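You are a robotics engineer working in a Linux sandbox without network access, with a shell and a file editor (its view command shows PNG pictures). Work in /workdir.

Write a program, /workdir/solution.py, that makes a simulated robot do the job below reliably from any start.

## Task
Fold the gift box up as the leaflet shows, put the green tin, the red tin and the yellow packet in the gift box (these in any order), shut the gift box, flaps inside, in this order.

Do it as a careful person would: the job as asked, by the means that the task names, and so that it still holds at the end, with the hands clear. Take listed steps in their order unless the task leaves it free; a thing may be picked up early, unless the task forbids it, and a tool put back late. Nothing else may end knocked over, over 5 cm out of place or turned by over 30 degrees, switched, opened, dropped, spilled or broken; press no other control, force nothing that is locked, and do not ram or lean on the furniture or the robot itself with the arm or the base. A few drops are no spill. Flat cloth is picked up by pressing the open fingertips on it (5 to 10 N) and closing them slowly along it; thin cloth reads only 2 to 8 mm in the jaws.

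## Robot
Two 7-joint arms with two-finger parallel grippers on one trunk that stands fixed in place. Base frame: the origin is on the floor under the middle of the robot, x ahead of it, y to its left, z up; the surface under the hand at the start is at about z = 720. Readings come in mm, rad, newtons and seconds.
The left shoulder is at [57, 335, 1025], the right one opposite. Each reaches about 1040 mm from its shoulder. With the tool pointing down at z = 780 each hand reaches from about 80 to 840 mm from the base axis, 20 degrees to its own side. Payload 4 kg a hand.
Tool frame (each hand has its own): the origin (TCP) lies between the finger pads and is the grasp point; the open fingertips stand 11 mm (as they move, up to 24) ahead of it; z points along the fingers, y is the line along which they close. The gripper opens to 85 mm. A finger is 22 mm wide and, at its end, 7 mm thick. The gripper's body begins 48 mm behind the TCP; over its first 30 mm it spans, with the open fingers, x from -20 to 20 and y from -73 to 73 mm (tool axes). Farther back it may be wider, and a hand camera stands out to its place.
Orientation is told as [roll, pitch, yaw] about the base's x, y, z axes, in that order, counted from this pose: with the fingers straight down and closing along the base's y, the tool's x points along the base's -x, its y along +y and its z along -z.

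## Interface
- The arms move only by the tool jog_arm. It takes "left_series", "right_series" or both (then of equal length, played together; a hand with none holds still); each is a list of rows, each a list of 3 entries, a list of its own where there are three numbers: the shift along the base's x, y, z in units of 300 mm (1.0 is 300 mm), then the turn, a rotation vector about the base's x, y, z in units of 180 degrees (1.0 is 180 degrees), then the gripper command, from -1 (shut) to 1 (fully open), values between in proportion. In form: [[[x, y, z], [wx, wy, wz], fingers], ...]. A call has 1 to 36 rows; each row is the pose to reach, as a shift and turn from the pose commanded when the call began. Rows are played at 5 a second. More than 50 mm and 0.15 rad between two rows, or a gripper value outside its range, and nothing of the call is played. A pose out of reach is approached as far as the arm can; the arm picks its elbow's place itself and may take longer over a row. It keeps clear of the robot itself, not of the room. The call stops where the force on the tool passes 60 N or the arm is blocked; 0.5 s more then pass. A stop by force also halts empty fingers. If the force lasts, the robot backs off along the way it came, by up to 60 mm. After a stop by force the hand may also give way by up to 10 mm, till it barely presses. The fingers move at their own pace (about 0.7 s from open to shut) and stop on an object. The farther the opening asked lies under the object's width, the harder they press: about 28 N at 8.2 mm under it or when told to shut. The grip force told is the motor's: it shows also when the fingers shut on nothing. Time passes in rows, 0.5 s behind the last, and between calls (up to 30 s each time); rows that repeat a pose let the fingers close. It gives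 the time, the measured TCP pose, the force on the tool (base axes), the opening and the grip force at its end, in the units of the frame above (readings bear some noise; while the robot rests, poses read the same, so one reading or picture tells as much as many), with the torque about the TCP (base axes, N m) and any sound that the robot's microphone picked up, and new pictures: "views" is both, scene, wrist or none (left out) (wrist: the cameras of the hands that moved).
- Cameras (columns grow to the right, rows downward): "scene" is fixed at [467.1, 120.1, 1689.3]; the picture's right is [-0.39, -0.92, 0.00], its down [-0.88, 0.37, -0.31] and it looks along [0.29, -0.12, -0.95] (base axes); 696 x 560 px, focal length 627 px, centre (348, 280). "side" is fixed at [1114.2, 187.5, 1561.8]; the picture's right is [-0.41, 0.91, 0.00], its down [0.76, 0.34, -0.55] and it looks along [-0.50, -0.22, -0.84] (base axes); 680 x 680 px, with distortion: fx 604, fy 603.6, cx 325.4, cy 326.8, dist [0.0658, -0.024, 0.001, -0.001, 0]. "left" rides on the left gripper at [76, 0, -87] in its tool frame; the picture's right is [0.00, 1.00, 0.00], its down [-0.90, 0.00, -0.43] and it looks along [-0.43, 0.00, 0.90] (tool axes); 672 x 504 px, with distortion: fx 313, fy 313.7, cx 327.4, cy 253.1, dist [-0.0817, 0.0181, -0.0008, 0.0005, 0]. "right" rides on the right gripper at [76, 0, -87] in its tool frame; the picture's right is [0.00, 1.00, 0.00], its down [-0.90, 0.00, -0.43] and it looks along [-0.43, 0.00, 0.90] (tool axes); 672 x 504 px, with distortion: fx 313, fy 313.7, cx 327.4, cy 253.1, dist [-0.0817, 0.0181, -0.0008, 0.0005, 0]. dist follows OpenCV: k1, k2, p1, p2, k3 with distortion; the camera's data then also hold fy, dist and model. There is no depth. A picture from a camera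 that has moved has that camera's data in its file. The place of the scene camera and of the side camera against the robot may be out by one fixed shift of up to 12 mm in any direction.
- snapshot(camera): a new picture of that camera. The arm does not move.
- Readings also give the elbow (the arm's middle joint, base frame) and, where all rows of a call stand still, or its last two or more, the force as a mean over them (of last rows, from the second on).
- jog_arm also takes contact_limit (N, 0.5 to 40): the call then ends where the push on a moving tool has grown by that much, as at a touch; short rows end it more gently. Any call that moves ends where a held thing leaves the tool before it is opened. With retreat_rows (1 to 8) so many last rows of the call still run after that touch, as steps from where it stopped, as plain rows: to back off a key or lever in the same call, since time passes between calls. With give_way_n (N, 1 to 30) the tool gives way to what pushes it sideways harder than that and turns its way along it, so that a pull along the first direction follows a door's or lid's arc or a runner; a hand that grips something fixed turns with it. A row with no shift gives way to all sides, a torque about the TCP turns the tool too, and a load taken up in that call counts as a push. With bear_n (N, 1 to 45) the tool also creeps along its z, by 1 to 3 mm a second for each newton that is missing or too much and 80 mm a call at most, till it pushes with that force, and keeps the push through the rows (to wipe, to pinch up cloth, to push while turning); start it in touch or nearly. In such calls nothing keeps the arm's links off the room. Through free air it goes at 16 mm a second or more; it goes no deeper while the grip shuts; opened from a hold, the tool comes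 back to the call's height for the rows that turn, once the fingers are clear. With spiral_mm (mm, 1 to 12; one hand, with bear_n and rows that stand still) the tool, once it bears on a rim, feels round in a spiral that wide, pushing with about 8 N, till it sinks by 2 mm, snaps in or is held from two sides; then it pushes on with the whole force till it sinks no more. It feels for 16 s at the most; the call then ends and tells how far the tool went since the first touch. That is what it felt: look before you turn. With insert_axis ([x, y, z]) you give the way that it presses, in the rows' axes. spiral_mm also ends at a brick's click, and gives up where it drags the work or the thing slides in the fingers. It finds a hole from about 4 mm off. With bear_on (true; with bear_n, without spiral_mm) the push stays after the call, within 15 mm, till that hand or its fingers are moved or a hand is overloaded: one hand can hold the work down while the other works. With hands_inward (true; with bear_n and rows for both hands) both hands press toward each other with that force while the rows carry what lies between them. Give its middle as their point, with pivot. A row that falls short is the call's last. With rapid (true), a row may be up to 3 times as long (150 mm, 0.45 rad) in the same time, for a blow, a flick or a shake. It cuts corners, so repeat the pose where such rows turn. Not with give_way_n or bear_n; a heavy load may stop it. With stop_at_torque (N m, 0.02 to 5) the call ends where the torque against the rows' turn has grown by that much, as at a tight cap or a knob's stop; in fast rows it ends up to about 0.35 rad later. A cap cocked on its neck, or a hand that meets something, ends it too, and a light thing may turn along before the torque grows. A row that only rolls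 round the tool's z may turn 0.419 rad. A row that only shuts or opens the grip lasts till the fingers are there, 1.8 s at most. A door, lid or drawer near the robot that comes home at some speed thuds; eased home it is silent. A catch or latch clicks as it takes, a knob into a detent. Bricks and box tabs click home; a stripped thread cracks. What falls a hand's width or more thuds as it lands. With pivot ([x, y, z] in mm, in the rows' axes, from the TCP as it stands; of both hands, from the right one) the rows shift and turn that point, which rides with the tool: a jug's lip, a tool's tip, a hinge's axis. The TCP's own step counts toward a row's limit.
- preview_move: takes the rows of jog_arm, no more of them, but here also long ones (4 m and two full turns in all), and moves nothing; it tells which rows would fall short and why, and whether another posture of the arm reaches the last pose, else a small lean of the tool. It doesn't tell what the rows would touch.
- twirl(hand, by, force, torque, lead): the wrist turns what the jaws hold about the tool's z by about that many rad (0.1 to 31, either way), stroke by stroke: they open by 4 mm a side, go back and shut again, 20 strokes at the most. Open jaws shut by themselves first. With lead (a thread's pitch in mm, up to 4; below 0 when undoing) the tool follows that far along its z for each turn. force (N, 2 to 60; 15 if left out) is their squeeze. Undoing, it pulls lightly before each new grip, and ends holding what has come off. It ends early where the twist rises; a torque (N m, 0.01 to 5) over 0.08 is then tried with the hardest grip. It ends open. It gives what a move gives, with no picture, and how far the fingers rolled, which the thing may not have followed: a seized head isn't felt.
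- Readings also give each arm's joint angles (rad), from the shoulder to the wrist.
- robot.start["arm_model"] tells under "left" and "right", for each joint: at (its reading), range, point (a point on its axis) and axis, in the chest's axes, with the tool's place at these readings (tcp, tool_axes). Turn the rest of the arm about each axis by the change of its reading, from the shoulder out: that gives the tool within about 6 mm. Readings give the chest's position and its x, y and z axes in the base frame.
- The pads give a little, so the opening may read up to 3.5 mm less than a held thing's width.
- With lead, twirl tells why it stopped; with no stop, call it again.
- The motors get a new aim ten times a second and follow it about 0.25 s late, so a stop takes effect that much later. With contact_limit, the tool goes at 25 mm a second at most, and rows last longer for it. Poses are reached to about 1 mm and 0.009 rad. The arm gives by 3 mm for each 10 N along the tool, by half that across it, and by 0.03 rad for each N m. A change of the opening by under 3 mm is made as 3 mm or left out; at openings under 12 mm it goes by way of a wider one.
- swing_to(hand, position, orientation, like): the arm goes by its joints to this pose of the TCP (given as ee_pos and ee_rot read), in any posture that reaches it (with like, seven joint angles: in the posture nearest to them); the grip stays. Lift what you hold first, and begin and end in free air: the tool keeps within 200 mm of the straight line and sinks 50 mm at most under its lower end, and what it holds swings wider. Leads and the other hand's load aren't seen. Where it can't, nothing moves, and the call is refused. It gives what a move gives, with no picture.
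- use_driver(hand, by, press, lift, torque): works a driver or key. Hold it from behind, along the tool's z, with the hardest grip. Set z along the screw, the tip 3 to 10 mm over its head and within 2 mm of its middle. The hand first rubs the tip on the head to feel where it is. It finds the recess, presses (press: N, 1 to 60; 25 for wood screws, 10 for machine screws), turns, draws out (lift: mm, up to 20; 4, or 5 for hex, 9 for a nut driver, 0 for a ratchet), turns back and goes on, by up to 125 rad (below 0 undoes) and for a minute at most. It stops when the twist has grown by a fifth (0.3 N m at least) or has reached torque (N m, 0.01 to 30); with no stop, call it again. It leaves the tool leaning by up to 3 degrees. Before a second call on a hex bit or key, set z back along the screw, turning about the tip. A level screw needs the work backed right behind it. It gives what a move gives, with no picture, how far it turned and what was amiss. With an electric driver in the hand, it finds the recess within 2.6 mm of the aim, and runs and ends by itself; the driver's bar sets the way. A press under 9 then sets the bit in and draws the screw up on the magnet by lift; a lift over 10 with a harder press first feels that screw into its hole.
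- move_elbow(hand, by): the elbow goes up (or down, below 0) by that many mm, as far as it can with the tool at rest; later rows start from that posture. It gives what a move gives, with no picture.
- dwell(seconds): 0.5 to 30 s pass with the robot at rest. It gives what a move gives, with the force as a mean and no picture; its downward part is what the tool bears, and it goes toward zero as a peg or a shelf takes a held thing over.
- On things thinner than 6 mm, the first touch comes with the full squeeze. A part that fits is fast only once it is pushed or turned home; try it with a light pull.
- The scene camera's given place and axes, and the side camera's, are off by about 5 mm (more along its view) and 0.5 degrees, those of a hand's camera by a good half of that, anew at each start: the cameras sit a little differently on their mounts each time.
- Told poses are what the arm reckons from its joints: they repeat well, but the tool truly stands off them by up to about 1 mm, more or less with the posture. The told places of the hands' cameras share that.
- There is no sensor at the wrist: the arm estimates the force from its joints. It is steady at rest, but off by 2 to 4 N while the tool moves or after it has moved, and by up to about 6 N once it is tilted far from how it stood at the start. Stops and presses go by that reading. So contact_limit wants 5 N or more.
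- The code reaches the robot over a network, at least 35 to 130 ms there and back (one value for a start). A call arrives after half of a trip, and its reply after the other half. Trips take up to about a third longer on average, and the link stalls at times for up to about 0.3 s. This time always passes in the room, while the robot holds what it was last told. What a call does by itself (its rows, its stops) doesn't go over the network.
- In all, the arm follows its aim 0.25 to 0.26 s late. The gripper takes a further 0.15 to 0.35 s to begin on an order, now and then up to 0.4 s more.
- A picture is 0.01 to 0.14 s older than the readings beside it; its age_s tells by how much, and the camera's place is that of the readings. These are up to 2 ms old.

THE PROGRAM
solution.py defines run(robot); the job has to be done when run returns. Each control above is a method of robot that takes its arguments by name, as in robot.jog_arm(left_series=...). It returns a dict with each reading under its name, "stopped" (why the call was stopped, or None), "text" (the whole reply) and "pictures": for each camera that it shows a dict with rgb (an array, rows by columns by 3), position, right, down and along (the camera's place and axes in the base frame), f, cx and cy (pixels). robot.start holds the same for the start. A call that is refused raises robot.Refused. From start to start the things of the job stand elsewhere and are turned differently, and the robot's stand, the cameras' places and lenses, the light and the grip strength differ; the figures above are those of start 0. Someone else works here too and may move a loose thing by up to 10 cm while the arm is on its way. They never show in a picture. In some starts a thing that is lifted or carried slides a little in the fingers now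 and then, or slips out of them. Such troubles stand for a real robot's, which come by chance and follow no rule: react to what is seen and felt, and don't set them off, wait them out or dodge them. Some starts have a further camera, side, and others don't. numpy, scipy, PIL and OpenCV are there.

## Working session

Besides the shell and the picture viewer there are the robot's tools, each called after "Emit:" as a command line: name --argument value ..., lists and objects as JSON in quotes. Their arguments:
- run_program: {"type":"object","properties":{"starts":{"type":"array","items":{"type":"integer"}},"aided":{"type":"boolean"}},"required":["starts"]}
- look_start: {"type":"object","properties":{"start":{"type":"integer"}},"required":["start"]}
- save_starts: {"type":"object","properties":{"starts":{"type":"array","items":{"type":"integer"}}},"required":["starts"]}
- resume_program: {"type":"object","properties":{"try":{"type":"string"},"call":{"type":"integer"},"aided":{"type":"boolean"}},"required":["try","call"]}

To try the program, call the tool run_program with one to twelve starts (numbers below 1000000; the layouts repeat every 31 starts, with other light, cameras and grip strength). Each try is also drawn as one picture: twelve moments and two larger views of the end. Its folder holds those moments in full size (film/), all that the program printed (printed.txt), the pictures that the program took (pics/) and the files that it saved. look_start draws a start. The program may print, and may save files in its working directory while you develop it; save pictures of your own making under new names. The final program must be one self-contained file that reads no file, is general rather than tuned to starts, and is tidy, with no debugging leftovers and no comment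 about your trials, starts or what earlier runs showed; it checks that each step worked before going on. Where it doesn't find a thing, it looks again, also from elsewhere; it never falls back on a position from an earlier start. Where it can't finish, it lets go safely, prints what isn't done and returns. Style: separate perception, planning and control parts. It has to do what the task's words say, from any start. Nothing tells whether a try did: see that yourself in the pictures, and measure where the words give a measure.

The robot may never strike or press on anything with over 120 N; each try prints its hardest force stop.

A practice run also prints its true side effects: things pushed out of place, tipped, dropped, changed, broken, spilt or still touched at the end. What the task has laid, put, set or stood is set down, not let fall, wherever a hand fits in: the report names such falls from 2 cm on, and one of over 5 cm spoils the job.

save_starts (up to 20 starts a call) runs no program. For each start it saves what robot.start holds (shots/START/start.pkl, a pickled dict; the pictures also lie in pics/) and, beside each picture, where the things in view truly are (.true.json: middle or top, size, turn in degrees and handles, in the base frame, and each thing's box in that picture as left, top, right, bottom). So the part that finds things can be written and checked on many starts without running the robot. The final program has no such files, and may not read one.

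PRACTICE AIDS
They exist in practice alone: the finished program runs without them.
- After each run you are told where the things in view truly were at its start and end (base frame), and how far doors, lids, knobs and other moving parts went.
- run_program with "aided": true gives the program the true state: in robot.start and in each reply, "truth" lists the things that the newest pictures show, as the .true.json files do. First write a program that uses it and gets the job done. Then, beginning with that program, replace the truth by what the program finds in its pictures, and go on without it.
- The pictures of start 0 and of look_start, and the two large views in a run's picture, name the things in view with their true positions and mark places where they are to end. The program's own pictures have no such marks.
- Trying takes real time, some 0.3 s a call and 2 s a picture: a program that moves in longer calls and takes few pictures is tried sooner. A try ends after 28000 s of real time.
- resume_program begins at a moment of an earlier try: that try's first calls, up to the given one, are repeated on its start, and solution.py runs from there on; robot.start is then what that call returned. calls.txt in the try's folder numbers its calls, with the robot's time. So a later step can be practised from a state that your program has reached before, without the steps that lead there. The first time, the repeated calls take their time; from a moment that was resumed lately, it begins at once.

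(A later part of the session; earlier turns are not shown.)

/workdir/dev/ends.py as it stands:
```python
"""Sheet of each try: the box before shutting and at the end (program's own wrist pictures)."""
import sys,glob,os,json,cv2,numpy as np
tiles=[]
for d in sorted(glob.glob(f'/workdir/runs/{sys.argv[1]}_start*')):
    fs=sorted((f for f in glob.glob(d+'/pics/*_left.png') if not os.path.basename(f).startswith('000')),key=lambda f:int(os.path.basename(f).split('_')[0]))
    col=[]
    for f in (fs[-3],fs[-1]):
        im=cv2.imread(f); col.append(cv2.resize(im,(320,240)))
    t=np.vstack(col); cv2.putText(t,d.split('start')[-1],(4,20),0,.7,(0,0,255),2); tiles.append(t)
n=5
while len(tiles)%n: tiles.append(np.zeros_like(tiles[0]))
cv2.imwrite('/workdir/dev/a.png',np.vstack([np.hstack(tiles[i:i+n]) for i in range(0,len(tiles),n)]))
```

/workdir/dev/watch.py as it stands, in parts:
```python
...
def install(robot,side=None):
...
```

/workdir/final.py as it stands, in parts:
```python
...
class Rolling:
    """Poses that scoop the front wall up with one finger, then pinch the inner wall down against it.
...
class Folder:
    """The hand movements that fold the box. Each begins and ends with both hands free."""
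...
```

View /workdir/runs/067_start90425/film.png

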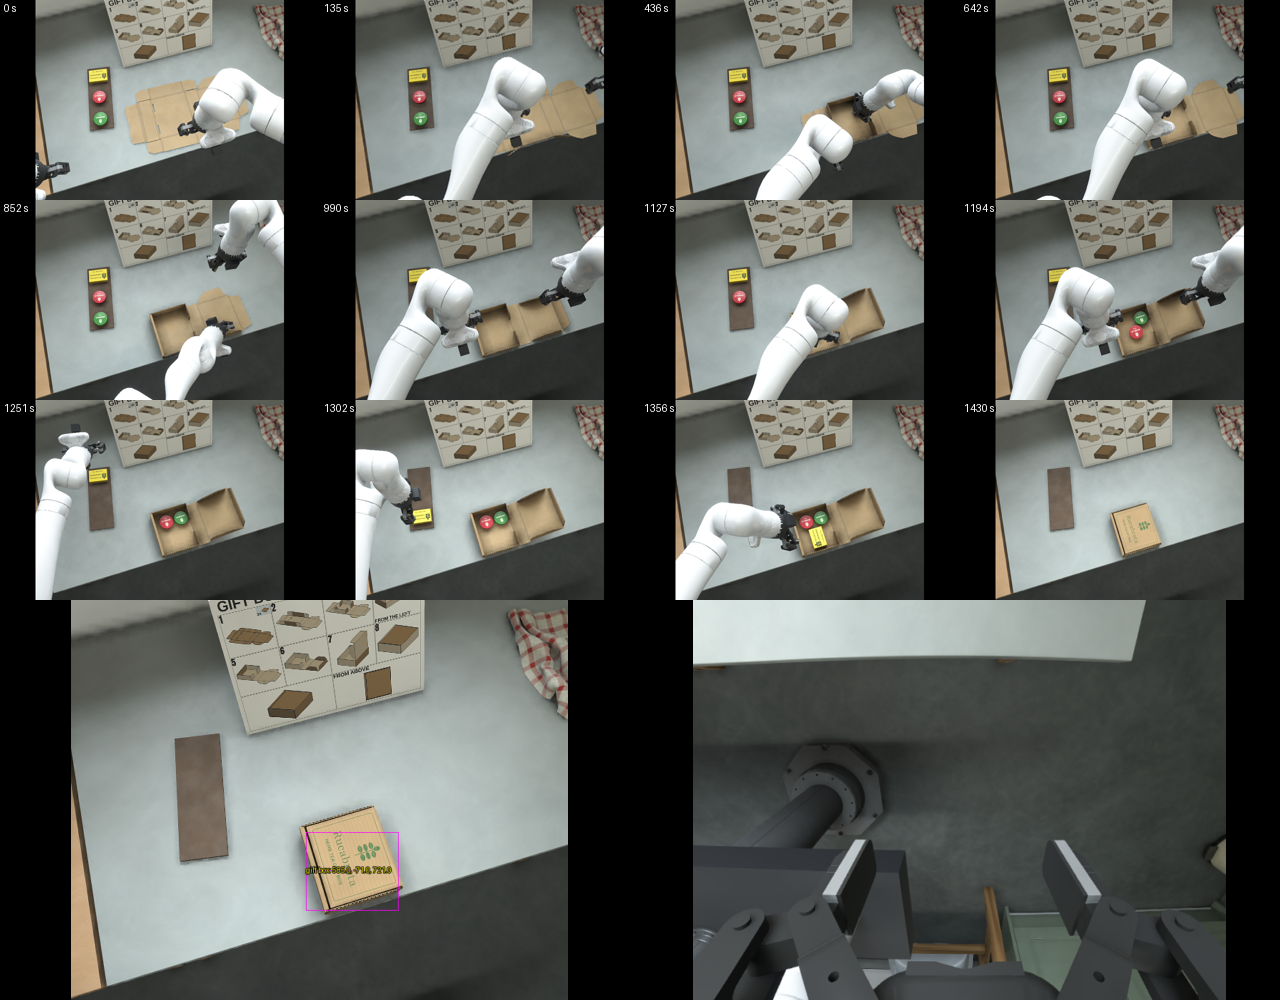

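View /workdir/dev/a.png

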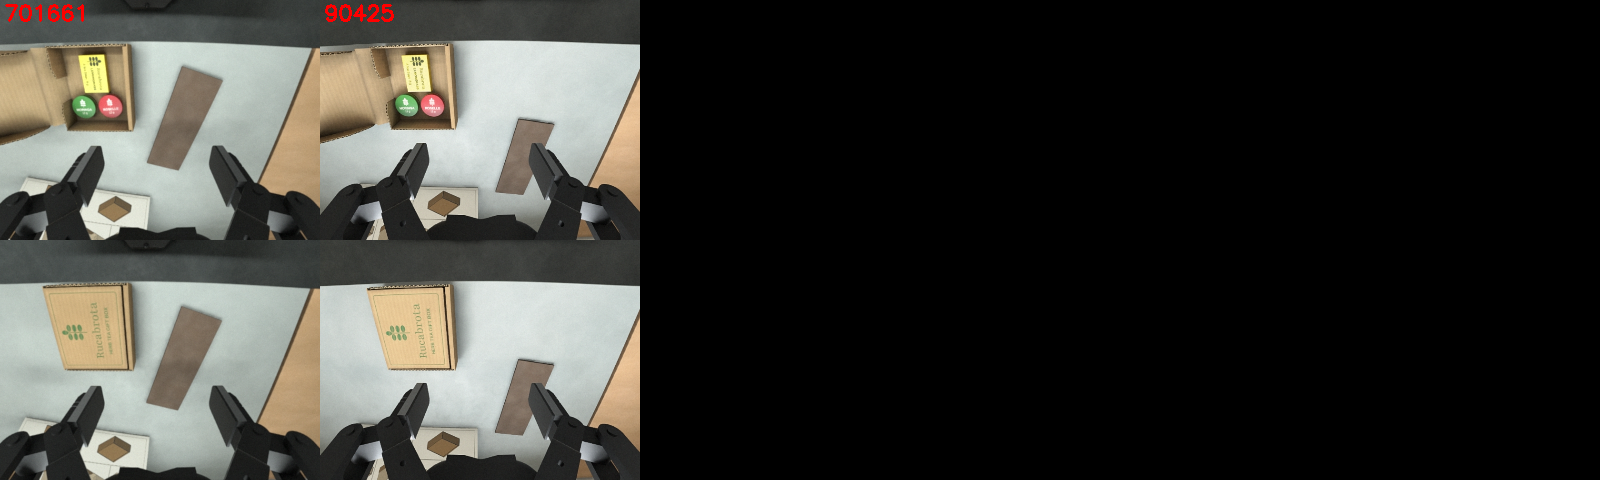

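```bash
cd /workdir; cat > solution.py <<'E'
import sys; sys.path[:0]=['/workdir','/workdir/dev']
import final, watch
def run(robot):
    spy=watch.install(robot,side=True)
    final.Rolling.TABS=3
    S=final.Folder.seat_tabs
    def seat(s,*a):
        S(s,*a); print('seated; clicks',s.hands.clicks,'call',spy.n)
    final.Folder.seat_tabs=seat
    final.run(spy)
E
```

```text
(no output)
```

Emit:
run_program --starts '[3]' --aided true

```text
start 3: the program ran to its end; ended at 1459 s after 670 calls; force stops 0; side effects: none; picture: runs/068_start3/film.png
truly, at the start (base frame, mm): gift box middle [607.0, 6.0, 721.0], turned -167.0 degrees; green tin middle [852.0, 326.0, 735.0], turned -74.0 degrees; gift box inside top [607.0, 4.0, 723.0], turned -167.0 degrees; red tin middle [761.0, 300.0, 735.0], turned -74.0 degrees; yellow packet middle [665.0, 272.0, 735.0], turned -74.0 degrees; gift box right back ear middle [521.0, -120.0, 721.0], turned to 0.0 degrees (shut 90.0, open 0.0); gift box right side middle [497.0, -21.0, 721.0], turned to -0.0 degrees (shut 90.0, open 0.0); gift box right lid wing middle [555.0, -217.0, 721.0], turned to 0.0 degrees (shut 90.0, open 0.0); gift box inner wall middle [569.0, 164.0, 721.0], turned to -0.0 degrees (shut 90.0, open 0.0); gift box right front ear middle [473.0, 79.0, 721.0], turned to -0.0 degrees (shut 90.0, open 0.0); gift box back wall middle [631.0, -95.0, 721.0], turned to -0.0 degrees (shut 90.0, open 0.0); gift box wall top middle [576.0, 135.0, 721.0], turned to -0.0 degrees (shut 90.0, open 0.0); gift box front wall middle [583.0, 106.0, 721.0], turned to -0.0 degrees (shut 90.0, open 0.0); gift box lid middle [654.0, -190.0, 721.0], turned to 0.0 degrees (shut 90.0, open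 0.0); gift box left front ear middle [693.0, 132.0, 721.0], turned to -0.0 degrees (shut 90.0, open 0.0); gift box left back ear middle [741.0, -68.0, 721.0], turned to 0.0 degrees (shut 90.0, open 0.0)
truly, at the end (base frame, mm): gift box middle [534.0, -69.0, 721.0], turned -179.0 degrees; gift box wall top middle [532.0, 5.0, 774.0], turned to 94.4 degrees (shut 90.0, open 0.0); gift box front wall middle [532.0, 8.0, 748.0], turned to 89.5 degrees (shut 90.0, open 0.0)
truly, parts that move: gift box right back ear turns from 90 (shut) to 0 (open) degrees: 0 at the start, -42.5 to 151.5 on the way, 89.5 at the end; gift box right side turns from 90 (shut) to 0 (open) degrees: -0 at the start, -0 to 150.2 on the way, 89.8 at the end; gift box right lid wing turns from 90 (shut) to 0 (open) degrees: 0 at the start, -0.7 to 164.7 on the way, 98.2 at the end; gift box inner wall turns from 90 (shut) to 0 (open) degrees: -0 at the start, -0.1 to 108.6 on the way, 84.8 at the end; gift box right front ear turns from 90 (shut) to 0 (open) degrees: -0 at the start, -42.5 to 150.2 on the way, 89.6 at the end; gift box back wall turns from 90 (shut) to 0 (open) degrees: -0 at the start, -1.1 to 90.5 on the way, 87.7 at the end; gift box wall top turns from 90 (shut) to 0 (open) degrees: -0 at the start, -0 to 115.1 on the way, 94.4 at the end; gift box front wall turns from 90 (shut) to 0 (open) degrees: -0 at the start, -0 to 90.5 on the way, 89.5 at the end
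seated; clicks 2 call 317
seated; clicks 2 call 325
seated; clicks 2 call 332
```

```bash
cd /workdir; cp final.py solution.py; python -c "
import random,glob,re
used={int(d.split('start')[-1]) for d in glob.glob('runs/*_start*')}
r=random.Random(); L=list(range(31)); r.shuffle(L)
s=[31*r.randrange(100,32000)+l for l in L]; assert not used&set(s); print(s[:12],s[12:22],s[22:])"
```

```text
[59549, 46174, 130451, 219508, 372534, 686442, 749429, 278081, 762342, 392327, 318543, 144080] [525063, 736821, 428891, 132960, 437310, 666251, 213638, 278630, 524528, 608369] [646121, 458572, 973028, 432803, 752800, 424116, 160513, 141157, 313885]
```

Emit:
run_program --starts '[59549,46174,130451,219508,372534,686442,749429,278081,762342,392327,318543,144080]'

```text
start 59549: the program ran to its end; ended at 1394 s after 679 calls; force stops 0; side effects: none; picture: runs/069_start59549/film.png
truly, at the start (base frame, mm): gift box middle [653.0, -85.0, 721.0], turned 177.0 degrees; green tin middle [717.0, 206.0, 735.0], turned 81.0 degrees; gift box inside top [653.0, -87.0, 723.0], turned 177.0 degrees; red tin middle [811.0, 191.0, 735.0], turned 81.0 degrees; yellow packet middle [909.0, 175.0, 735.0], turned 81.0 degrees; gift box inner wall middle [660.0, 77.0, 721.0], turned to -0.0 degrees (shut 90.0, open 0.0); gift box right back ear middle [535.0, -183.0, 721.0], turned to 0.0 degrees (shut 90.0, open 0.0); gift box right lid wing middle [541.0, -285.0, 721.0], turned to 0.0 degrees (shut 90.0, open 0.0); gift box wall top middle [659.0, 48.0, 721.0], turned to -0.0 degrees (shut 90.0, open 0.0); gift box right side middle [540.0, -80.0, 721.0], turned to -0.0 degrees (shut 90.0, open 0.0); gift box right front ear middle [545.0, 22.0, 721.0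], turned to -0.0 degrees (shut 90.0, open 0.0); gift box back wall middle [648.0, -189.0, 721.0], turned to -0.0 degrees (shut 90.0, open 0.0); narrow parts board middle [815.0, 190.0, 723.0], turned 81.0 degrees; gift box front wall middle [658.0, 18.0, 721.0], turned to -0.0 degrees (shut 90.0, open 0.0); gift box lid middle [643.0, -287.0, 721.0], turned to 0.0 degrees (shut 90.0, open 0.0); gift box lid flap middle [639.0, -380.0, 721.0], turned to 0.0 degrees (shut 90.0, open 0.0)
truly, at the end (base frame, mm): gift box middle [584.0, -66.0, 721.0], turned -180.0 degrees
truly, parts that move: gift box inner wall turns from 90 (shut) to 0 (open) degrees: -0 at the start, -0.1 to 108.8 on the way, 84.6 at the end; gift box right back ear turns from 90 (shut) to 0 (open) degrees: 0 at the start, -36.3 to 151.2 on the way, 89.5 at the end; gift box right lid wing turns from 90 (shut) to 0 (open) degrees: 0 at the start, -0.3 to 158.6 on the way, 94.4 at the end; gift box wall top turns from 90 (shut) to 0 (open) degrees: -0 at the start, -0 to 115.3 on the way, 94.6 at the end; gift box right side turns from 90 (shut) to 0 (open) degrees: -0 at the start, -0 to 148.8 on the way, 89.8 at the end; gift box right front ear turns from 90 (shut) to 0 (open) degrees: -0 at the start, -36.4 to 150.4 on the way, 89.6 at the end; gift box back wall turns from 90 (shut) to 0 (open) degrees: -0 at the start, -1.3 to 90.5 on the way, 87.7 at the end; gift box front wall turns from 90 (shut) to 0 (open) degrees: -0 at the start, -0 to 90.5 on the way, 89.5 at the end

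start 46174: the program ran to its end; ended at 1467 s after 650 calls; force stops 0; side effects: none; picture: runs/069_start46174/film.png
truly, at the start (base frame, mm): gift box middle [590.0, -144.0, 721.0], turned -153.0 degrees; green tin middle [794.0, 195.0, 735.0], turned -72.0 degrees; gift box inside top [590.0, -145.0, 723.0], turned -153.0 degrees; red tin middle [704.0, 165.0, 735.0], turned -72.0 degrees; yellow packet middle [609.0, 134.0, 735.0], turned -72.0 degrees; narrow parts board middle [699.0, 163.0, 723.0], turned -72.0 degrees; gift box right side middle [489.0, -195.0, 721.0], turned to -0.0 degrees (shut 90.0, open 0.0); gift box right back ear middle [536.0, -287.0, 721.0], turned to 0.0 degrees (shut 90.0, open 0.0); gift box right front ear middle [442.0, -104.0, 721.0], turned to -0.0 degrees (shut 90.0, open 0.0); gift box back wall middle [637.0, -236.0, 721.0], turned to -0.0 degrees (shut 90.0, open 0.0); gift box right lid wing middle [592.0, -373.0, 721.0], turned to 0.0 degrees (shut 90.0, open 0.0); gift box left front ear middle [644.0, -1.0, 721.0], turned to -0.0 degrees (shut 90.0, open 0.0); gift box inner wall middle [516.0, 1.0, 721.0], turned to -0.0 degrees (shut 90.0, open 0.0); gift box front wall middle [543.0, -52.0, 721.0], turned to -0.0 degrees (shut 90.0, open 0.0); gift box lid middle [681.0, -323.0, 721.0], turned to 0.0 degrees (shut 90.0, open 0.0); gift box wall top middle [529.0, -25.0, 721.0], turned to -0.0 degrees (shut 90.0, open 0.0)
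truly, at the end (base frame, mm): gift box middle [486.0, -65.0, 721.0], turned -180.0 degrees; gift box wall top middle [486.0, 9.0, 774.0], turned to 93.6 degrees (shut 90.0, open 0.0); gift box front wall middle [486.0, 12.0, 748.0], turned to 89.5 degrees (shut 90.0, open 0.0); gift box inner wall middle [486.0, 5.0, 748.0], turned to 85.6 degrees (shut 90.0, open 0.0); gift box lid flap middle [486.0, 1.0, 749.0], turned to 86.3 degrees (shut 90.0, open 0.0)
truly, parts that move: gift box right side turns from 90 (shut) to 0 (open) degrees: -0 at the start, -0 to 148.7 on the way, 89.7 at the end; gift box right back ear turns from 90 (shut) to 0 (open) degrees: 0 at the start, -36.1 to 151 on the way, 89.5 at the end; gift box right front ear turns from 90 (shut) to 0 (open) degrees: -0 at the start, -36.1 to 148.4 on the way, 89.6 at the end; gift box back wall turns from 90 (shut) to 0 (open) degrees: -0 at the start, -1 to 90.5 on the way, 87.7 at the end; gift box right lid wing turns from 90 (shut) to 0 (open) degrees: 0 at the start, -0.3 to 165.4 on the way, 97.9 at the end; gift box left front ear turns from 90 (shut) to 0 (open) degrees: -0 at the start, -28.3 to 149.1 on the way, 89.6 at the end; gift box inner wall turns from 90 (shut) to 0 (open) degrees: -0 at the start, -0.1 to 108.6 on the way, 85.6 at the end; gift box front wall turns from 90 (shut) to 0 (open) degrees: -0 at the start, -0 to 90.5 on the way, 89.5 at the end

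start 130451: the program ran to its end; ended at 1473 s after 654 calls; force stops 0; side effects: none; picture: runs/069_start130451/film.png
truly, at the start (base frame, mm): gift box middle [607.0, 6.0, 721.0], turned -167.0 degrees; green tin middle [852.0, 326.0, 735.0], turned -74.0 degrees; gift box inside top [607.0, 4.0, 723.0], turned -167.0 degrees; red tin middle [761.0, 300.0, 735.0], turned -74.0 degrees; yellow packet middle [665.0, 272.0, 735.0], turned -74.0 degrees; gift box right back ear middle [521.0, -120.0, 721.0], turned to 0.0 degrees (shut 90.0, open 0.0); gift box right lid wing middle [555.0, -217.0, 721.0], turned to 0.0 degrees (shut 90.0, open 0.0); gift box back wall middle [631.0, -94.0, 721.0], turned to -0.0 degrees (shut 90.0, open 0.0); gift box right side middle [497.0, -20.0, 721.0], turned to -0.0 degrees (shut 90.0, open 0.0); gift box lid middle [654.0, -190.0, 721.0], turned to 0.0 degrees (shut 90.0, open 0.0); gift box inner wall middle [569.0, 164.0, 721.0], turned to -0.0 degrees (shut 90.0, open 0.0); gift box lid flap middle [676.0, -281.0, 721.0], turned to 0.0 degrees (shut 90.0, open 0.0); gift box wall top middle [576.0, 135.0, 721.0], turned to -0.0 degrees (shut 90.0, open 0.0); gift box right front ear middle [473.0, 79.0, 721.0], turned to -0.0 degrees (shut 90.0, open 0.0); gift box left back ear middle [741.0, -67.0, 721.0], turned to 0.0 degrees (shut 90.0, open 0.0); gift box left lid wing middle [754.0, -169.0, 721.0], turned to 0.0 degrees (shut 90.0, open 0.0)
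truly, at the end (base frame, mm): gift box middle [533.0, -67.0, 721.0], turned -179.0 degrees; gift box inside top [533.0, -68.0, 723.0], turned -179.0 degrees; gift box wall top middle [532.0, 7.0, 774.0], turned to 94.3 degrees (shut 90.0, open 0.0); gift box front wall middle [532.0, 10.0, 748.0], turned to 89.5 degrees (shut 90.0, open 0.0)
truly, parts that move: gift box right back ear turns from 90 (shut) to 0 (open) degrees: 0 at the start, -43.8 to 150.4 on the way, 89.5 at the end; gift box right lid wing turns from 90 (shut) to 0 (open) degrees: 0 at the start, -1.3 to 165.4 on the way, 98.6 at the end; gift box back wall turns from 90 (shut) to 0 (open) degrees: -0 at the start, -1.5 to 90.5 on the way, 87.7 at the end; gift box right side turns from 90 (shut) to 0 (open) degrees: -0 at the start, -0 to 150.6 on the way, 89.9 at the end; gift box lid turns from 90 (shut) to 0 (open) degrees: 0 at the start, -0.4 to 93.5 on the way, 93.5 at the end; gift box inner wall turns from 90 (shut) to 0 (open) degrees: -0 at the start, -0.1 to 108.7 on the way, 84.9 at the end; gift box lid flap turns from 90 (shut) to 0 (open) degrees: 0 at the start, 0 to 110.2 on the way, 86.3 at the end; gift box wall top turns from 90 (shut) to 0 (open) degrees: -0 at the start, -0 to 114.4 on the way, 94.3 at the end

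start 219508: the program ran to its end; ended at 1405 s after 669 calls; force stops 0; side effects: none; picture: runs/069_start219508/film.png
truly, at the start (base frame, mm): gift box middle [648.0, -274.0, 721.0], turned -178.0 degrees; green tin middle [549.0, 144.0, 735.0], turned 86.0 degrees; gift box inside top [648.0, -275.0, 723.0], turned -178.0 degrees; red tin middle [644.0, 137.0, 735.0], turned 86.0 degrees; yellow packet middle [744.0, 130.0, 735.0], turned 86.0 degrees; gift box right side middle [535.0, -278.0, 721.0], turned to -0.0 degrees (shut 90.0, open 0.0); gift box right back ear middle [538.0, -380.0, 721.0], turned to 0.0 degrees (shut 90.0, open 0.0); narrow parts board middle [649.0, 137.0, 723.0], turned 86.0 degrees; gift box back wall middle [651.0, -377.0, 721.0], turned to -0.0 degrees (shut 90.0, open 0.0); gift box right front ear middle [531.0, -175.0, 721.0], turned to -0.0 degrees (shut 90.0, open 0.0); gift box right lid wing middle [553.0, -482.0, 721.0], turned to 0.0 degrees (shut 90.0, open 0.0); gift box lid middle [655.0, -475.0, 721.0], turned to 0.0 degrees (shut 90.0, open 0.0); gift box front wall middle [644.0, -170.0, 721.0], turned to -0.0 degrees (shut 90.0, open 0.0); gift box wall top middle [643.0, -141.0, 721.0], turned to -0.0 degrees (shut 90.0, open 0.0); gift box left back ear middle [764.0, -372.0, 721.0], turned to 0.0 degrees (shut 90.0, open 0.0); gift box left side middle [761.0, -270.0, 721.0], turned to -0.0 degrees (shut 90.0, open 0.0)
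truly, at the end (base frame, mm): gift box middle [533.0, -68.0, 721.0], turned -180.0 degrees; narrow parts board middle [649.0, 137.0, 723.0], turned 86.0 degrees; gift box right front ear middle [476.0, 5.0, 748.0], turned to 89.6 degrees (shut 90.0, open 0.0); gift box wall top middle [533.0, 5.0, 774.0], turned to 94.0 degrees (shut 90.0, open 0.0); gift box front wall middle [533.0, 9.0, 748.0], turned to 89.5 degrees (shut 90.0, open 0.0)
truly, parts that move: gift box right side turns from 90 (shut) to 0 (open) degrees: -0 at the start, -0.5 to 148.9 on the way, 89.7 at the end; gift box right back ear turns from 90 (shut) to 0 (open) degrees: 0 at the start, -37 to 152.8 on the way, 89.5 at the end; gift box back wall turns from 90 (shut) to 0 (open) degrees: -0 at the start, -1 to 90.5 on the way, 87.7 at the end; gift box right front ear turns from 90 (shut) to 0 (open) degrees: -0 at the start, -37.1 to 148.7 on the way, 89.6 at the end; gift box right lid wing turns from 90 (shut) to 0 (open) degrees: 0 at the start, -1.7 to 162.9 on the way, 97 at the end; gift box lid turns from 90 (shut) to 0 (open) degrees: 0 at the start, -0.4 to 93.4 on the way, 93.4 at the end; gift box front wall turns from 90 (shut) to 0 (open) degrees: -0 at the start, -0 to 90.5 on the way, 89.5 at the end; gift box wall top turns from 90 (shut) to 0 (open) degrees: -0 at the start, -0 to 113.1 on the way, 94 at the end

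start 372534: the program ran to its end; ended at 1504 s after 675 calls; force stops 0; side effects: none; picture: runs/069_start372534/film.png
truly, at the start (base frame, mm): gift box middle [609.0, -257.0, 721.0], turned -156.0 degrees; green tin middle [539.0, 143.0, 735.0], turned 73.0 degrees; gift box inside top [610.0, -258.0, 723.0], turned -156.0 degrees; red tin middle [630.0, 116.0, 735.0], turned 73.0 degrees; yellow packet middle [726.0, 87.0, 735.0], turned 73.0 degrees; narrow parts board middle [635.0, 114.0, 723.0], turned 73.0 degrees; gift box right side middle [506.0, -303.0, 721.0], turned to -0.0 degrees (shut 90.0, open 0.0); gift box right front ear middle [464.0, -209.0, 721.0], turned to -0.0 degrees (shut 90.0, open 0.0); gift box right back ear middle [548.0, -396.0, 721.0], turned to 0.0 degrees (shut 90.0, open 0.0); gift box front wall middle [567.0, -162.0, 721.0], turned to -0.0 degrees (shut 90.0, open 0.0); gift box wall top middle [555.0, -135.0, 721.0], turned to -0.0 degrees (shut 90.0, open 0.0); gift box inner wall middle [543.0, -108.0, 721.0], turned to 0.0 degrees (shut 90.0, open 0.0); gift box back wall middle [651.0, -351.0, 721.0], turned to -0.0 degrees (shut 90.0, open 0.0); gift box right lid wing middle [599.0, -485.0, 721.0], turned to 0.0 degrees (shut 90.0, open 0.0); gift box left side middle [713.0, -210.0, 721.0], turned to -0.0 degrees (shut 90.0, open 0.0); gift box left front ear middle [671.0, -117.0, 721.0], turned to -0.0 degrees (shut 90.0, open 0.0)
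truly, at the end (base frame, mm): gift box middle [532.0, -76.0, 721.0], turned -179.0 degrees; narrow parts board middle [635.0, 114.0, 723.0], turned 73.0 degrees; gift box wall top middle [531.0, -2.0, 774.0], turned to 93.1 degrees (shut 90.0, open 0.0)
truly, parts that move: gift box right side turns from 90 (shut) to 0 (open) degrees: -0 at the start, -0 to 151.6 on the way, 89.9 at the end; gift box right front ear turns from 90 (shut) to 0 (open) degrees: -0 at the start, -47.6 to 149.5 on the way, 89.6 at the end; gift box right back ear turns from 90 (shut) to 0 (open) degrees: 0 at the start, -47.6 to 151.1 on the way, 89.5 at the end; gift box front wall turns from 90 (shut) to 0 (open) degrees: -0 at the start, -0 to 90.5 on the way, 89.5 at the end; gift box wall top turns from 90 (shut) to 0 (open) degrees: -0 at the start, -0 to 114.7 on the way, 93.1 at the end; gift box inner wall turns from 90 (shut) to 0 (open) degrees: 0 at the start, -0.1 to 108.6 on the way, 86.1 at the end; gift box back wall turns from 90 (shut) to 0 (open) degrees: -0 at the start, -1.9 to 90.5 on the way, 87.7 at the end; gift box right lid wing turns from 90 (shut) to 0 (open) degrees: 0 at the start, -0.3 to 163.7 on the way, 97.6 at the end

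start 686442: the program ran to its end; ended at 1410 s after 648 calls; force stops 0; side effects: none; picture: runs/069_start686442/film.png
truly, at the start (base frame, mm): gift box middle [556.0, -78.0, 721.0], turned -148.0 degrees; green tin middle [776.0, 227.0, 735.0], turned -127.0 degrees; gift box inside top [557.0, -80.0, 723.0], turned -148.0 degrees; red tin middle [700.0, 284.0, 735.0], turned -127.0 degrees; yellow packet middle [620.0, 345.0, 735.0], turned -127.0 degrees; gift box right side middle [460.0, -138.0, 721.0], turned to -0.0 degrees (shut 90.0, open 0.0); gift box front wall middle [502.0, 10.0, 721.0], turned to -0.0 degrees (shut 90.0, open 0.0); gift box back wall middle [611.0, -166.0, 721.0], turned to -0.0 degrees (shut 90.0, open 0.0); gift box wall top middle [486.0, 35.0, 721.0], turned to -0.0 degrees (shut 90.0, open 0.0); gift box right front ear middle [406.0, -50.0, 721.0], turned to -0.0 degrees (shut 90.0, open 0.0); gift box right back ear middle [514.0, -225.0, 721.0], turned to 0.0 degrees (shut 90.0, open 0.0); gift box left side middle [653.0, -19.0, 721.0], turned to -0.0 degrees (shut 90.0, open 0.0); gift box inner wall middle [471.0, 60.0, 721.0], turned to -0.0 degrees (shut 90.0, open 0.0); gift box left front ear middle [598.0, 69.0, 721.0], turned to -0.0 degrees (shut 90.0, open 0.0); gift box left back ear middle [706.0, -106.0, 721.0], turned to 0.0 degrees (shut 90.0, open 0.0); gift box lid middle [662.0, -249.0, 721.0], turned to 0.0 degrees (shut 90.0, open 0.0)
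truly, at the end (base frame, mm): gift box middle [486.0, -65.0, 721.0], turned -180.0 degrees; narrow parts board middle [696.0, 287.0, 723.0], turned -127.0 degrees; gift box wall top middle [485.0, 8.0, 774.0], turned to 93.9 degrees (shut 90.0, open 0.0); gift box front wall middle [485.0, 12.0, 748.0], turned to 89.5 degrees (shut 90.0, open 0.0); gift box inner wall middle [485.0, 4.0, 748.0], turned to 85.3 degrees (shut 90.0, open 0.0); gift box lid flap middle [485.0, 0.0, 750.0], turned to 86.6 degrees (shut 90.0, open 0.0)
truly, parts that move: gift box right side turns from 90 (shut) to 0 (open) degrees: -0 at the start, -0 to 151.9 on the way, 89.8 at the end; gift box front wall turns from 90 (shut) to 0 (open) degrees: -0 at the start, -0 to 90.4 on the way, 89.5 at the end; gift box back wall turns from 90 (shut) to 0 (open) degrees: -0 at the start, -0.6 to 90.5 on the way, 87.7 at the end; gift box wall top turns from 90 (shut) to 0 (open) degrees: -0 at the start, -0 to 114.5 on the way, 93.9 at the end; gift box right front ear turns from 90 (shut) to 0 (open) degrees: -0 at the start, -48.7 to 150 on the way, 89.6 at the end; gift box right back ear turns from 90 (shut) to 0 (open) degrees: 0 at the start, -48.7 to 150.3 on the way, 89.5 at the end; gift box left side turns from 90 (shut) to 0 (open) degrees: -0 at the start, -0 to 147.8 on the way, 89.7 at the end; gift box inner wall turns from 90 (shut) to 0 (open) degrees: -0 at the start, -0.1 to 108.7 on the way, 85.3 at the end

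start 749429: the program ran to its end; ended at 1381 s after 652 calls; force stops 0; side effects: none; picture: runs/069_start749429/film.png
truly, at the start (base frame, mm): gift box middle [565.0, -190.0, 721.0], turned 180.0 degrees; green tin middle [533.0, 195.0, 735.0], turned 54.0 degrees; gift box inside top [565.0, -192.0, 723.0], turned 180.0 degrees; red tin middle [610.0, 140.0, 735.0], turned 54.0 degrees; yellow packet middle [691.0, 81.0, 735.0], turned 54.0 degrees; gift box back wall middle [564.0, -293.0, 721.0], turned to -0.0 degrees (shut 90.0, open 0.0); gift box left back ear middle [677.0, -293.0, 721.0], turned to 0.0 degrees (shut 90.0, open 0.0); gift box left side middle [678.0, -191.0, 721.0], turned to -0.0 degrees (shut 90.0, open 0.0); gift box right back ear middle [451.0, -291.0, 721.0], turned to 0.0 degrees (shut 90.0, open 0.0); gift box lid middle [563.0, -391.0, 721.0], turned to 0.0 degrees (shut 90.0, open 0.0); gift box right side middle [452.0, -189.0, 721.0], turned to -0.0 degrees (shut 90.0, open 0.0); gift box left lid wing middle [666.0, -395.0, 721.0], turned to 0.0 degrees (shut 90.0, open 0.0); gift box front wall middle [566.0, -87.0, 721.0], turned to -0.0 degrees (shut 90.0, open 0.0); narrow parts board middle [614.0, 137.0, 723.0], turned 54.0 degrees; gift box right lid wing middle [461.0, -394.0, 721.0], turned to 0.0 degrees (shut 90.0, open 0.0); gift box left front ear middle [679.0, -88.0, 721.0], turned to -0.0 degrees (shut 90.0, open 0.0)
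truly, at the end (base frame, mm): gift box middle [485.0, -87.0, 721.0], turned -179.0 degrees; narrow parts board middle [614.0, 137.0, 723.0], turned 54.0 degrees; gift box wall top middle [484.0, -13.0, 774.0], turned to 94.5 degrees (shut 90.0, open 0.0); gift box front wall middle [484.0, -10.0, 748.0], turned to 89.5 degrees (shut 90.0, open 0.0)
truly, parts that move: gift box back wall turns from 90 (shut) to 0 (open) degrees: -0 at the start, -1.1 to 90.5 on the way, 87.7 at the end; gift box left back ear turns from 90 (shut) to 0 (open) degrees: 0 at the start, -27.9 to 150.9 on the way, 89.5 at the end; gift box left side turns from 90 (shut) to 0 (open) degrees: -0 at the start, -0 to 146.9 on the way, 89.8 at the end; gift box right back ear turns from 90 (shut) to 0 (open) degrees: 0 at the start, -41.4 to 150.7 on the way, 89.5 at the end; gift box lid turns from 90 (shut) to 0 (open) degrees: 0 at the start, -0.4 to 93.1 on the way, 93.1 at the end; gift box right side turns from 90 (shut) to 0 (open) degrees: -0 at the start, -0 to 150 on the way, 89.8 at the end; gift box left lid wing turns from 90 (shut) to 0 (open) degrees: 0 at the start, 0 to 160.2 on the way, 95.5 at the end; gift box front wall turns from 90 (shut) to 0 (open) degrees: -0 at the start, -0 to 90.5 on the way, 89.5 at the end

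start 278081: the program ran to its end; ended at 1441 s after 673 calls; force stops 0; side effects: none; picture: runs/069_start278081/film.png
truly, at the start (base frame, mm): gift box middle [610.0, -30.0, 721.0], turned 150.0 degrees; green tin middle [581.0, 243.0, 735.0], turned 92.0 degrees; gift box inside top [609.0, -31.0, 723.0], turned 150.0 degrees; red tin middle [676.0, 246.0, 735.0], turned 92.0 degrees; yellow packet middle [776.0, 251.0, 735.0], turned 92.0 degrees; gift box back wall middle [559.0, -119.0, 721.0], turned to -0.0 degrees (shut 90.0, open 0.0); gift box right back ear middle [461.0, -63.0, 721.0], turned to 0.0 degrees (shut 90.0, open 0.0); gift box lid middle [511.0, -205.0, 721.0], turned to -0.0 degrees (shut 90.0, open 0.0); gift box right lid wing middle [420.0, -157.0, 721.0], turned to 0.0 degrees (shut 90.0, open 0.0); gift box left back ear middle [658.0, -175.0, 721.0], turned to 0.0 degrees (shut 90.0, open 0.0); gift box right side middle [512.0, 26.0, 721.0], turned to -0.0 degrees (shut 90.0, open 0.0); gift box left lid wing middle [598.0, -258.0, 721.0], turned to 0.0 degrees (shut 90.0, open 0.0); gift box left side middle [709.0, -85.0, 721.0], turned to -0.0 degrees (shut 90.0, open 0.0); gift box lid flap middle [465.0, -286.0, 721.0], turned to 0.0 degrees (shut 90.0, open 0.0); gift box front wall middle [661.0, 60.0, 721.0], turned to -0.0 degrees (shut 90.0, open 0.0); gift box right front ear middle [562.0, 115.0, 721.0], turned to -0.0 degrees (shut 90.0, open 0.0)
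truly, at the end (base frame, mm): gift box middle [531.0, -67.0, 721.0], turned -179.0 degrees; narrow parts board middle [681.0, 247.0, 723.0], turned 92.0 degrees; gift box right front ear middle [474.0, 6.0, 748.0], turned to 89.6 degrees (shut 90.0, open 0.0); gift box wall top middle [531.0, 7.0, 774.0], turned to 94.0 degrees (shut 90.0, open 0.0); gift box front wall middle [531.0, 10.0, 748.0], turned to 89.5 degrees (shut 90.0, open 0.0)
truly, parts that move: gift box back wall turns from 90 (shut) to 0 (open) degrees: -0 at the start, -0.7 to 90.5 on the way, 87.7 at the end; gift box right back ear turns from 90 (shut) to 0 (open) degrees: 0 at the start, -44.3 to 149.7 on the way, 89.5 at the end; gift box lid turns from 90 (shut) to 0 (open) degrees: -0 at the start, -0.4 to 93.7 on the way, 93.7 at the end; gift box right lid wing turns from 90 (shut) to 0 (open) degrees: 0 at the start, -0.8 to 164.2 on the way, 97.8 at the end; gift box left back ear turns from 90 (shut) to 0 (open) degrees: 0 at the start, -28.2 to 149.1 on the way, 89.5 at the end; gift box right side turns from 90 (shut) to 0 (open) degrees: -0 at the start, -0 to 150.7 on the way, 89.8 at the end; gift box left lid wing turns from 90 (shut) to 0 (open) degrees: 0 at the start, 0 to 160 on the way, 95.3 at the end; gift box left side turns from 90 (shut) to 0 (open) degrees: -0 at the start, -0 to 146.9 on the way, 89.8 at the end

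start 762342: the program ran to its end; ended at 1443 s after 649 calls; force stops 0; side effects: none; picture: runs/069_start762342/film.png
truly, at the start (base frame, mm): gift box middle [614.0, 11.0, 721.0], turned -159.0 degrees; green tin middle [519.0, 297.0, 735.0], turned 81.0 degrees; gift box inside top [615.0, 10.0, 723.0], turned -159.0 degrees; red tin middle [613.0, 281.0, 735.0], turned 81.0 degrees; yellow packet middle [712.0, 264.0, 735.0], turned 81.0 degrees; gift box right side middle [509.0, -29.0, 721.0], turned to -0.0 degrees (shut 90.0, open 0.0); gift box right back ear middle [545.0, -125.0, 721.0], turned to 0.0 degrees (shut 90.0, open 0.0); gift box right front ear middle [472.0, 67.0, 721.0], turned to -0.0 degrees (shut 90.0, open 0.0); gift box back wall middle [651.0, -85.0, 721.0], turned to -0.0 degrees (shut 90.0, open 0.0); narrow parts board middle [618.0, 280.0, 723.0], turned 81.0 degrees; gift box right lid wing middle [591.0, -216.0, 721.0], turned to 0.0 degrees (shut 90.0, open 0.0); gift box front wall middle [578.0, 108.0, 721.0], turned to -0.0 degrees (shut 90.0, open 0.0); gift box wall top middle [567.0, 136.0, 721.0], turned to -0.0 degrees (shut 90.0, open 0.0); gift box inner wall middle [557.0, 163.0, 721.0], turned to 0.0 degrees (shut 90.0, open 0.0); gift box lid middle [686.0, -177.0, 721.0], turned to 0.0 degrees (shut 90.0, open 0.0); gift box left side middle [720.0, 51.0, 721.0], turned to -0.0 degrees (shut 90.0, open 0.0)
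truly, at the end (base frame, mm): gift box middle [533.0, -70.0, 721.0], turned -180.0 degrees; narrow parts board middle [618.0, 280.0, 723.0], turned 81.0 degrees; gift box wall top middle [532.0, 4.0, 774.0], turned to 91.3 degrees (shut 90.0, open 0.0); gift box front wall middle [532.0, 7.0, 748.0], turned to 89.5 degrees (shut 90.0, open 0.0)
truly, parts that move: gift box right side turns from 90 (shut) to 0 (open) degrees: -0 at the start, -0 to 151.8 on the way, 89.9 at the end; gift box right back ear turns from 90 (shut) to 0 (open) degrees: 0 at the start, -48.3 to 150 on the way, 89.5 at the end; gift box right front ear turns from 90 (shut) to 0 (open) degrees: -0 at the start, -48.4 to 151.2 on the way, 89.6 at the end; gift box back wall turns from 90 (shut) to 0 (open) degrees: -0 at the start, -1 to 90.5 on the way, 87.7 at the end; gift box right lid wing turns from 90 (shut) to 0 (open) degrees: 0 at the start, -0.9 to 164 on the way, 97.6 at the end; gift box front wall turns from 90 (shut) to 0 (open) degrees: -0 at the start, -0 to 90.5 on the way, 89.5 at the end; gift box wall top turns from 90 (shut) to 0 (open) degrees: -0 at the start, -0 to 114.8 on the way, 91.3 at the end; gift box inner wall turns from 90 (shut) to 0 (open) degrees: 0 at the start, -0.1 to 108.9 on the way, 87.9 at the end

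start 392327: the program ran to its end; ended at 1526 s after 671 calls; force stops 0; side effects: none; picture: runs/069_start392327/film.png
truly, at the start (base frame, mm): gift box middle [664.0, -268.0, 721.0], turned 163.0 degrees; green tin middle [795.0, 42.0, 735.0], turned -88.0 degrees; gift box inside top [664.0, -270.0, 723.0], turned 163.0 degrees; red tin middle [700.0, 38.0, 735.0], turned -88.0 degrees; yellow packet middle [600.0, 35.0, 735.0], turned -88.0 degrees; gift box right back ear middle [526.0, -333.0, 721.0], turned to 0.0 degrees (shut 90.0, open 0.0); gift box right lid wing middle [507.0, -434.0, 721.0], turned to 0.0 degrees (shut 90.0, open 0.0); gift box back wall middle [634.0, -367.0, 721.0], turned to -0.0 degrees (shut 90.0, open 0.0); gift box right side middle [556.0, -235.0, 721.0], turned to -0.0 degrees (shut 90.0, open 0.0); gift box lid middle [606.0, -461.0, 721.0], turned to 0.0 degrees (shut 90.0, open 0.0); gift box lid flap middle [579.0, -550.0, 721.0], turned to 0.0 degrees (shut 90.0, open 0.0); narrow parts board middle [695.0, 38.0, 723.0], turned -88.0 degrees; gift box right front ear middle [586.0, -137.0, 721.0], turned to -0.0 degrees (shut 90.0, open 0.0); gift box left lid wing middle [703.0, -493.0, 721.0], turned to 0.0 degrees (shut 90.0, open 0.0); gift box left back ear middle [743.0, -399.0, 721.0], turned to 0.0 degrees (shut 90.0, open 0.0); gift box front wall middle [694.0, -169.0, 721.0], turned to -0.0 degrees (shut 90.0, open 0.0)
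truly, at the end (base frame, mm): gift box middle [585.0, -133.0, 721.0], turned -180.0 degrees; gift box right back ear middle [528.0, -206.0, 748.0], turned to 89.5 degrees (shut 90.0, open 0.0)
truly, parts that move: gift box right back ear turns from 90 (shut) to 0 (open) degrees: 0 at the start, -45.1 to 149.8 on the way, 89.5 at the end; gift box right lid wing turns from 90 (shut) to 0 (open) degrees: 0 at the start, -0.4 to 155.8 on the way, 92.7 at the end; gift box back wall turns from 90 (shut) to 0 (open) degrees: -0 at the start, -1.4 to 90.5 on the way, 87.7 at the end; gift box right side turns from 90 (shut) to 0 (open) degrees: -0 at the start, -0.2 to 150.9 on the way, 89.9 at the end; gift box lid turns from 90 (shut) to 0 (open) degrees: 0 at the start, -0.4 to 94 on the way, 94 at the end; gift box lid flap turns from 90 (shut) to 0 (open) degrees: 0 at the start, 0 to 107.1 on the way, 85.8 at the end; gift box right front ear turns from 90 (shut) to 0 (open) degrees: -0 at the start, -45.1 to 149.8 on the way, 89.6 at the end; gift box left lid wing turns from 90 (shut) to 0 (open) degrees: 0 at the start, 0 to 166.5 on the way, 99.1 at the end

start 318543: the program ran to its end; ended at 1378 s after 647 calls; force stops 0; side effects: none; picture: runs/069_start318543/film.png
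truly, at the start (base frame, mm): gift box middle [564.0, -159.0, 721.0], turned 174.0 degrees; green tin middle [755.0, 111.0, 735.0], turned -110.0 degrees; gift box inside top [564.0, -161.0, 723.0], turned 174.0 degrees; red tin middle [666.0, 143.0, 735.0], turned -110.0 degrees; yellow packet middle [572.0, 177.0, 735.0], turned -110.0 degrees; gift box right side middle [451.0, -147.0, 721.0], turned to -0.0 degrees (shut 90.0, open 0.0); gift box back wall middle [553.0, -262.0, 721.0], turned to -0.0 degrees (shut 90.0, open 0.0); gift box right back ear middle [441.0, -249.0, 721.0], turned to 0.0 degrees (shut 90.0, open 0.0); gift box front wall middle [575.0, -56.0, 721.0], turned to -0.0 degrees (shut 90.0, open 0.0); gift box right front ear middle [462.0, -45.0, 721.0], turned to -0.0 degrees (shut 90.0, open 0.0); gift box lid middle [543.0, -359.0, 721.0], turned to 0.0 degrees (shut 90.0, open 0.0); gift box right lid wing middle [441.0, -352.0, 721.0], turned to 0.0 degrees (shut 90.0, open 0.0); gift box left side middle [676.0, -171.0, 721.0], turned to -0.0 degrees (shut 90.0, open 0.0); gift box left back ear middle [666.0, -273.0, 721.0], turned to 0.0 degrees (shut 90.0, open 0.0); gift box wall top middle [578.0, -27.0, 721.0], turned to -0.0 degrees (shut 90.0, open 0.0); narrow parts board middle [661.0, 145.0, 723.0], turned -110.0 degrees
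truly, at the end (base frame, mm): gift box middle [485.0, -64.0, 721.0], turned -179.0 degrees; gift box wall top middle [483.0, 9.0, 774.0], turned to 94.3 degrees (shut 90.0, open 0.0); gift box front wall middle [483.0, 13.0, 748.0], turned to 89.5 degrees (shut 90.0, open 0.0); gift box inner wall middle [483.0, 5.0, 748.0], turned to 84.9 degrees (shut 90.0, open 0.0); narrow parts board middle [661.0, 145.0, 723.0], turned -110.0 degrees; gift box lid flap middle [483.0, 1.0, 750.0], turned to 86.4 degrees (shut 90.0, open 0.0)
truly, parts that move: gift box right side turns from 90 (shut) to 0 (open) degrees: -0 at the start, -0 to 148.4 on the way, 89.7 at the end; gift box back wall turns from 90 (shut) to 0 (open) degrees: -0 at the start, -1.4 to 90.5 on the way, 87.7 at the end; gift box right back ear turns from 90 (shut) to 0 (open) degrees: 0 at the start, -34.8 to 150.7 on the way, 89.5 at the end; gift box front wall turns from 90 (shut) to 0 (open) degrees: -0 at the start, -0 to 90.4 on the way, 89.5 at the end; gift box right front ear turns from 90 (shut) to 0 (open) degrees: -0 at the start, -34.9 to 149.3 on the way, 89.6 at the end; gift box lid turns from 90 (shut) to 0 (open) degrees: 0 at the start, -0.4 to 93.4 on the way, 93.4 at the end; gift box right lid wing turns from 90 (shut) to 0 (open) degrees: 0 at the start, -0.1 to 165.6 on the way, 98.5 at the end; gift box left side turns from 90 (shut) to 0 (open) degrees: -0 at the start, -0 to 149.6 on the way, 89.7 at the end

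start 144080: the program ran to its end; ended at 1443 s after 647 calls; force stops 0; side effects: none; picture: runs/069_start144080/film.png
truly, at the start (base frame, mm): gift box middle [624.0, -63.0, 721.0], turned -165.0 degrees; green tin middle [777.0, 235.0, 735.0], turned -96.0 degrees; gift box inside top [624.0, -65.0, 723.0], turned -165.0 degrees; red tin middle [683.0, 245.0, 735.0], turned -96.0 degrees; yellow packet middle [584.0, 257.0, 735.0], turned -96.0 degrees; narrow parts board middle [678.0, 246.0, 723.0], turned -96.0 degrees; gift box right side middle [515.0, -93.0, 721.0], turned to -0.0 degrees (shut 90.0, open 0.0); gift box inner wall middle [582.0, 94.0, 721.0], turned to -0.0 degrees (shut 90.0, open 0.0); gift box right back ear middle [542.0, -192.0, 721.0], turned to 0.0 degrees (shut 90.0, open 0.0); gift box right front ear middle [488.0, 6.0, 721.0], turned to -0.0 degrees (shut 90.0, open 0.0); gift box wall top middle [589.0, 65.0, 721.0], turned to -0.0 degrees (shut 90.0, open 0.0); gift box front wall middle [597.0, 36.0, 721.0], turned to -0.0 degrees (shut 90.0, open 0.0); gift box back wall middle [651.0, -163.0, 721.0], turned to -0.0 degrees (shut 90.0, open 0.0); gift box right lid wing middle [579.0, -287.0, 721.0], turned to 0.0 degrees (shut 90.0, open 0.0); gift box left front ear middle [706.0, 65.0, 721.0], turned to -0.0 degrees (shut 90.0, open 0.0); gift box lid middle [677.0, -258.0, 721.0], turned to 0.0 degrees (shut 90.0, open 0.0)
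truly, at the end (base frame, mm): gift box middle [535.0, -67.0, 721.0], turned -180.0 degrees; narrow parts board middle [678.0, 246.0, 723.0], turned -96.0 degrees; gift box wall top middle [535.0, 7.0, 774.0], turned to 90.5 degrees (shut 90.0, open 0.0); gift box front wall middle [535.0, 10.0, 748.0], turned to 89.5 degrees (shut 90.0, open 0.0)
truly, parts that move: gift box right side turns from 90 (shut) to 0 (open) degrees: -0 at the start, -0 to 149.1 on the way, 89.4 at the end; gift box inner wall turns from 90 (shut) to 0 (open) degrees: -0 at the start, -0.1 to 108.1 on the way, 88.7 at the end; gift box right back ear turns from 90 (shut) to 0 (open) degrees: 0 at the start, -37.7 to 150 on the way, 89.5 at the end; gift box right front ear turns from 90 (shut) to 0 (open) degrees: -0 at the start, -37.7 to 149.5 on the way, 89.6 at the end; gift box wall top turns from 90 (shut) to 0 (open) degrees: -0 at the start, -0 to 112.2 on the way, 90.5 at the end; gift box front wall turns from 90 (shut) to 0 (open) degrees: -0 at the start, -0 to 90.5 on the way, 89.5 at the end; gift box back wall turns from 90 (shut) to 0 (open) degrees: -0 at the start, -0.6 to 90.5 on the way, 87.7 at the end; gift box right lid wing turns from 90 (shut) to 0 (open) degrees: 0 at the start, -0.4 to 165.2 on the way, 98.4 at the end
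```

```bash
cd /workdir; grep . runs/069_*/printed.txt; python dev/ends.py 069
```

```text
(no output)
```

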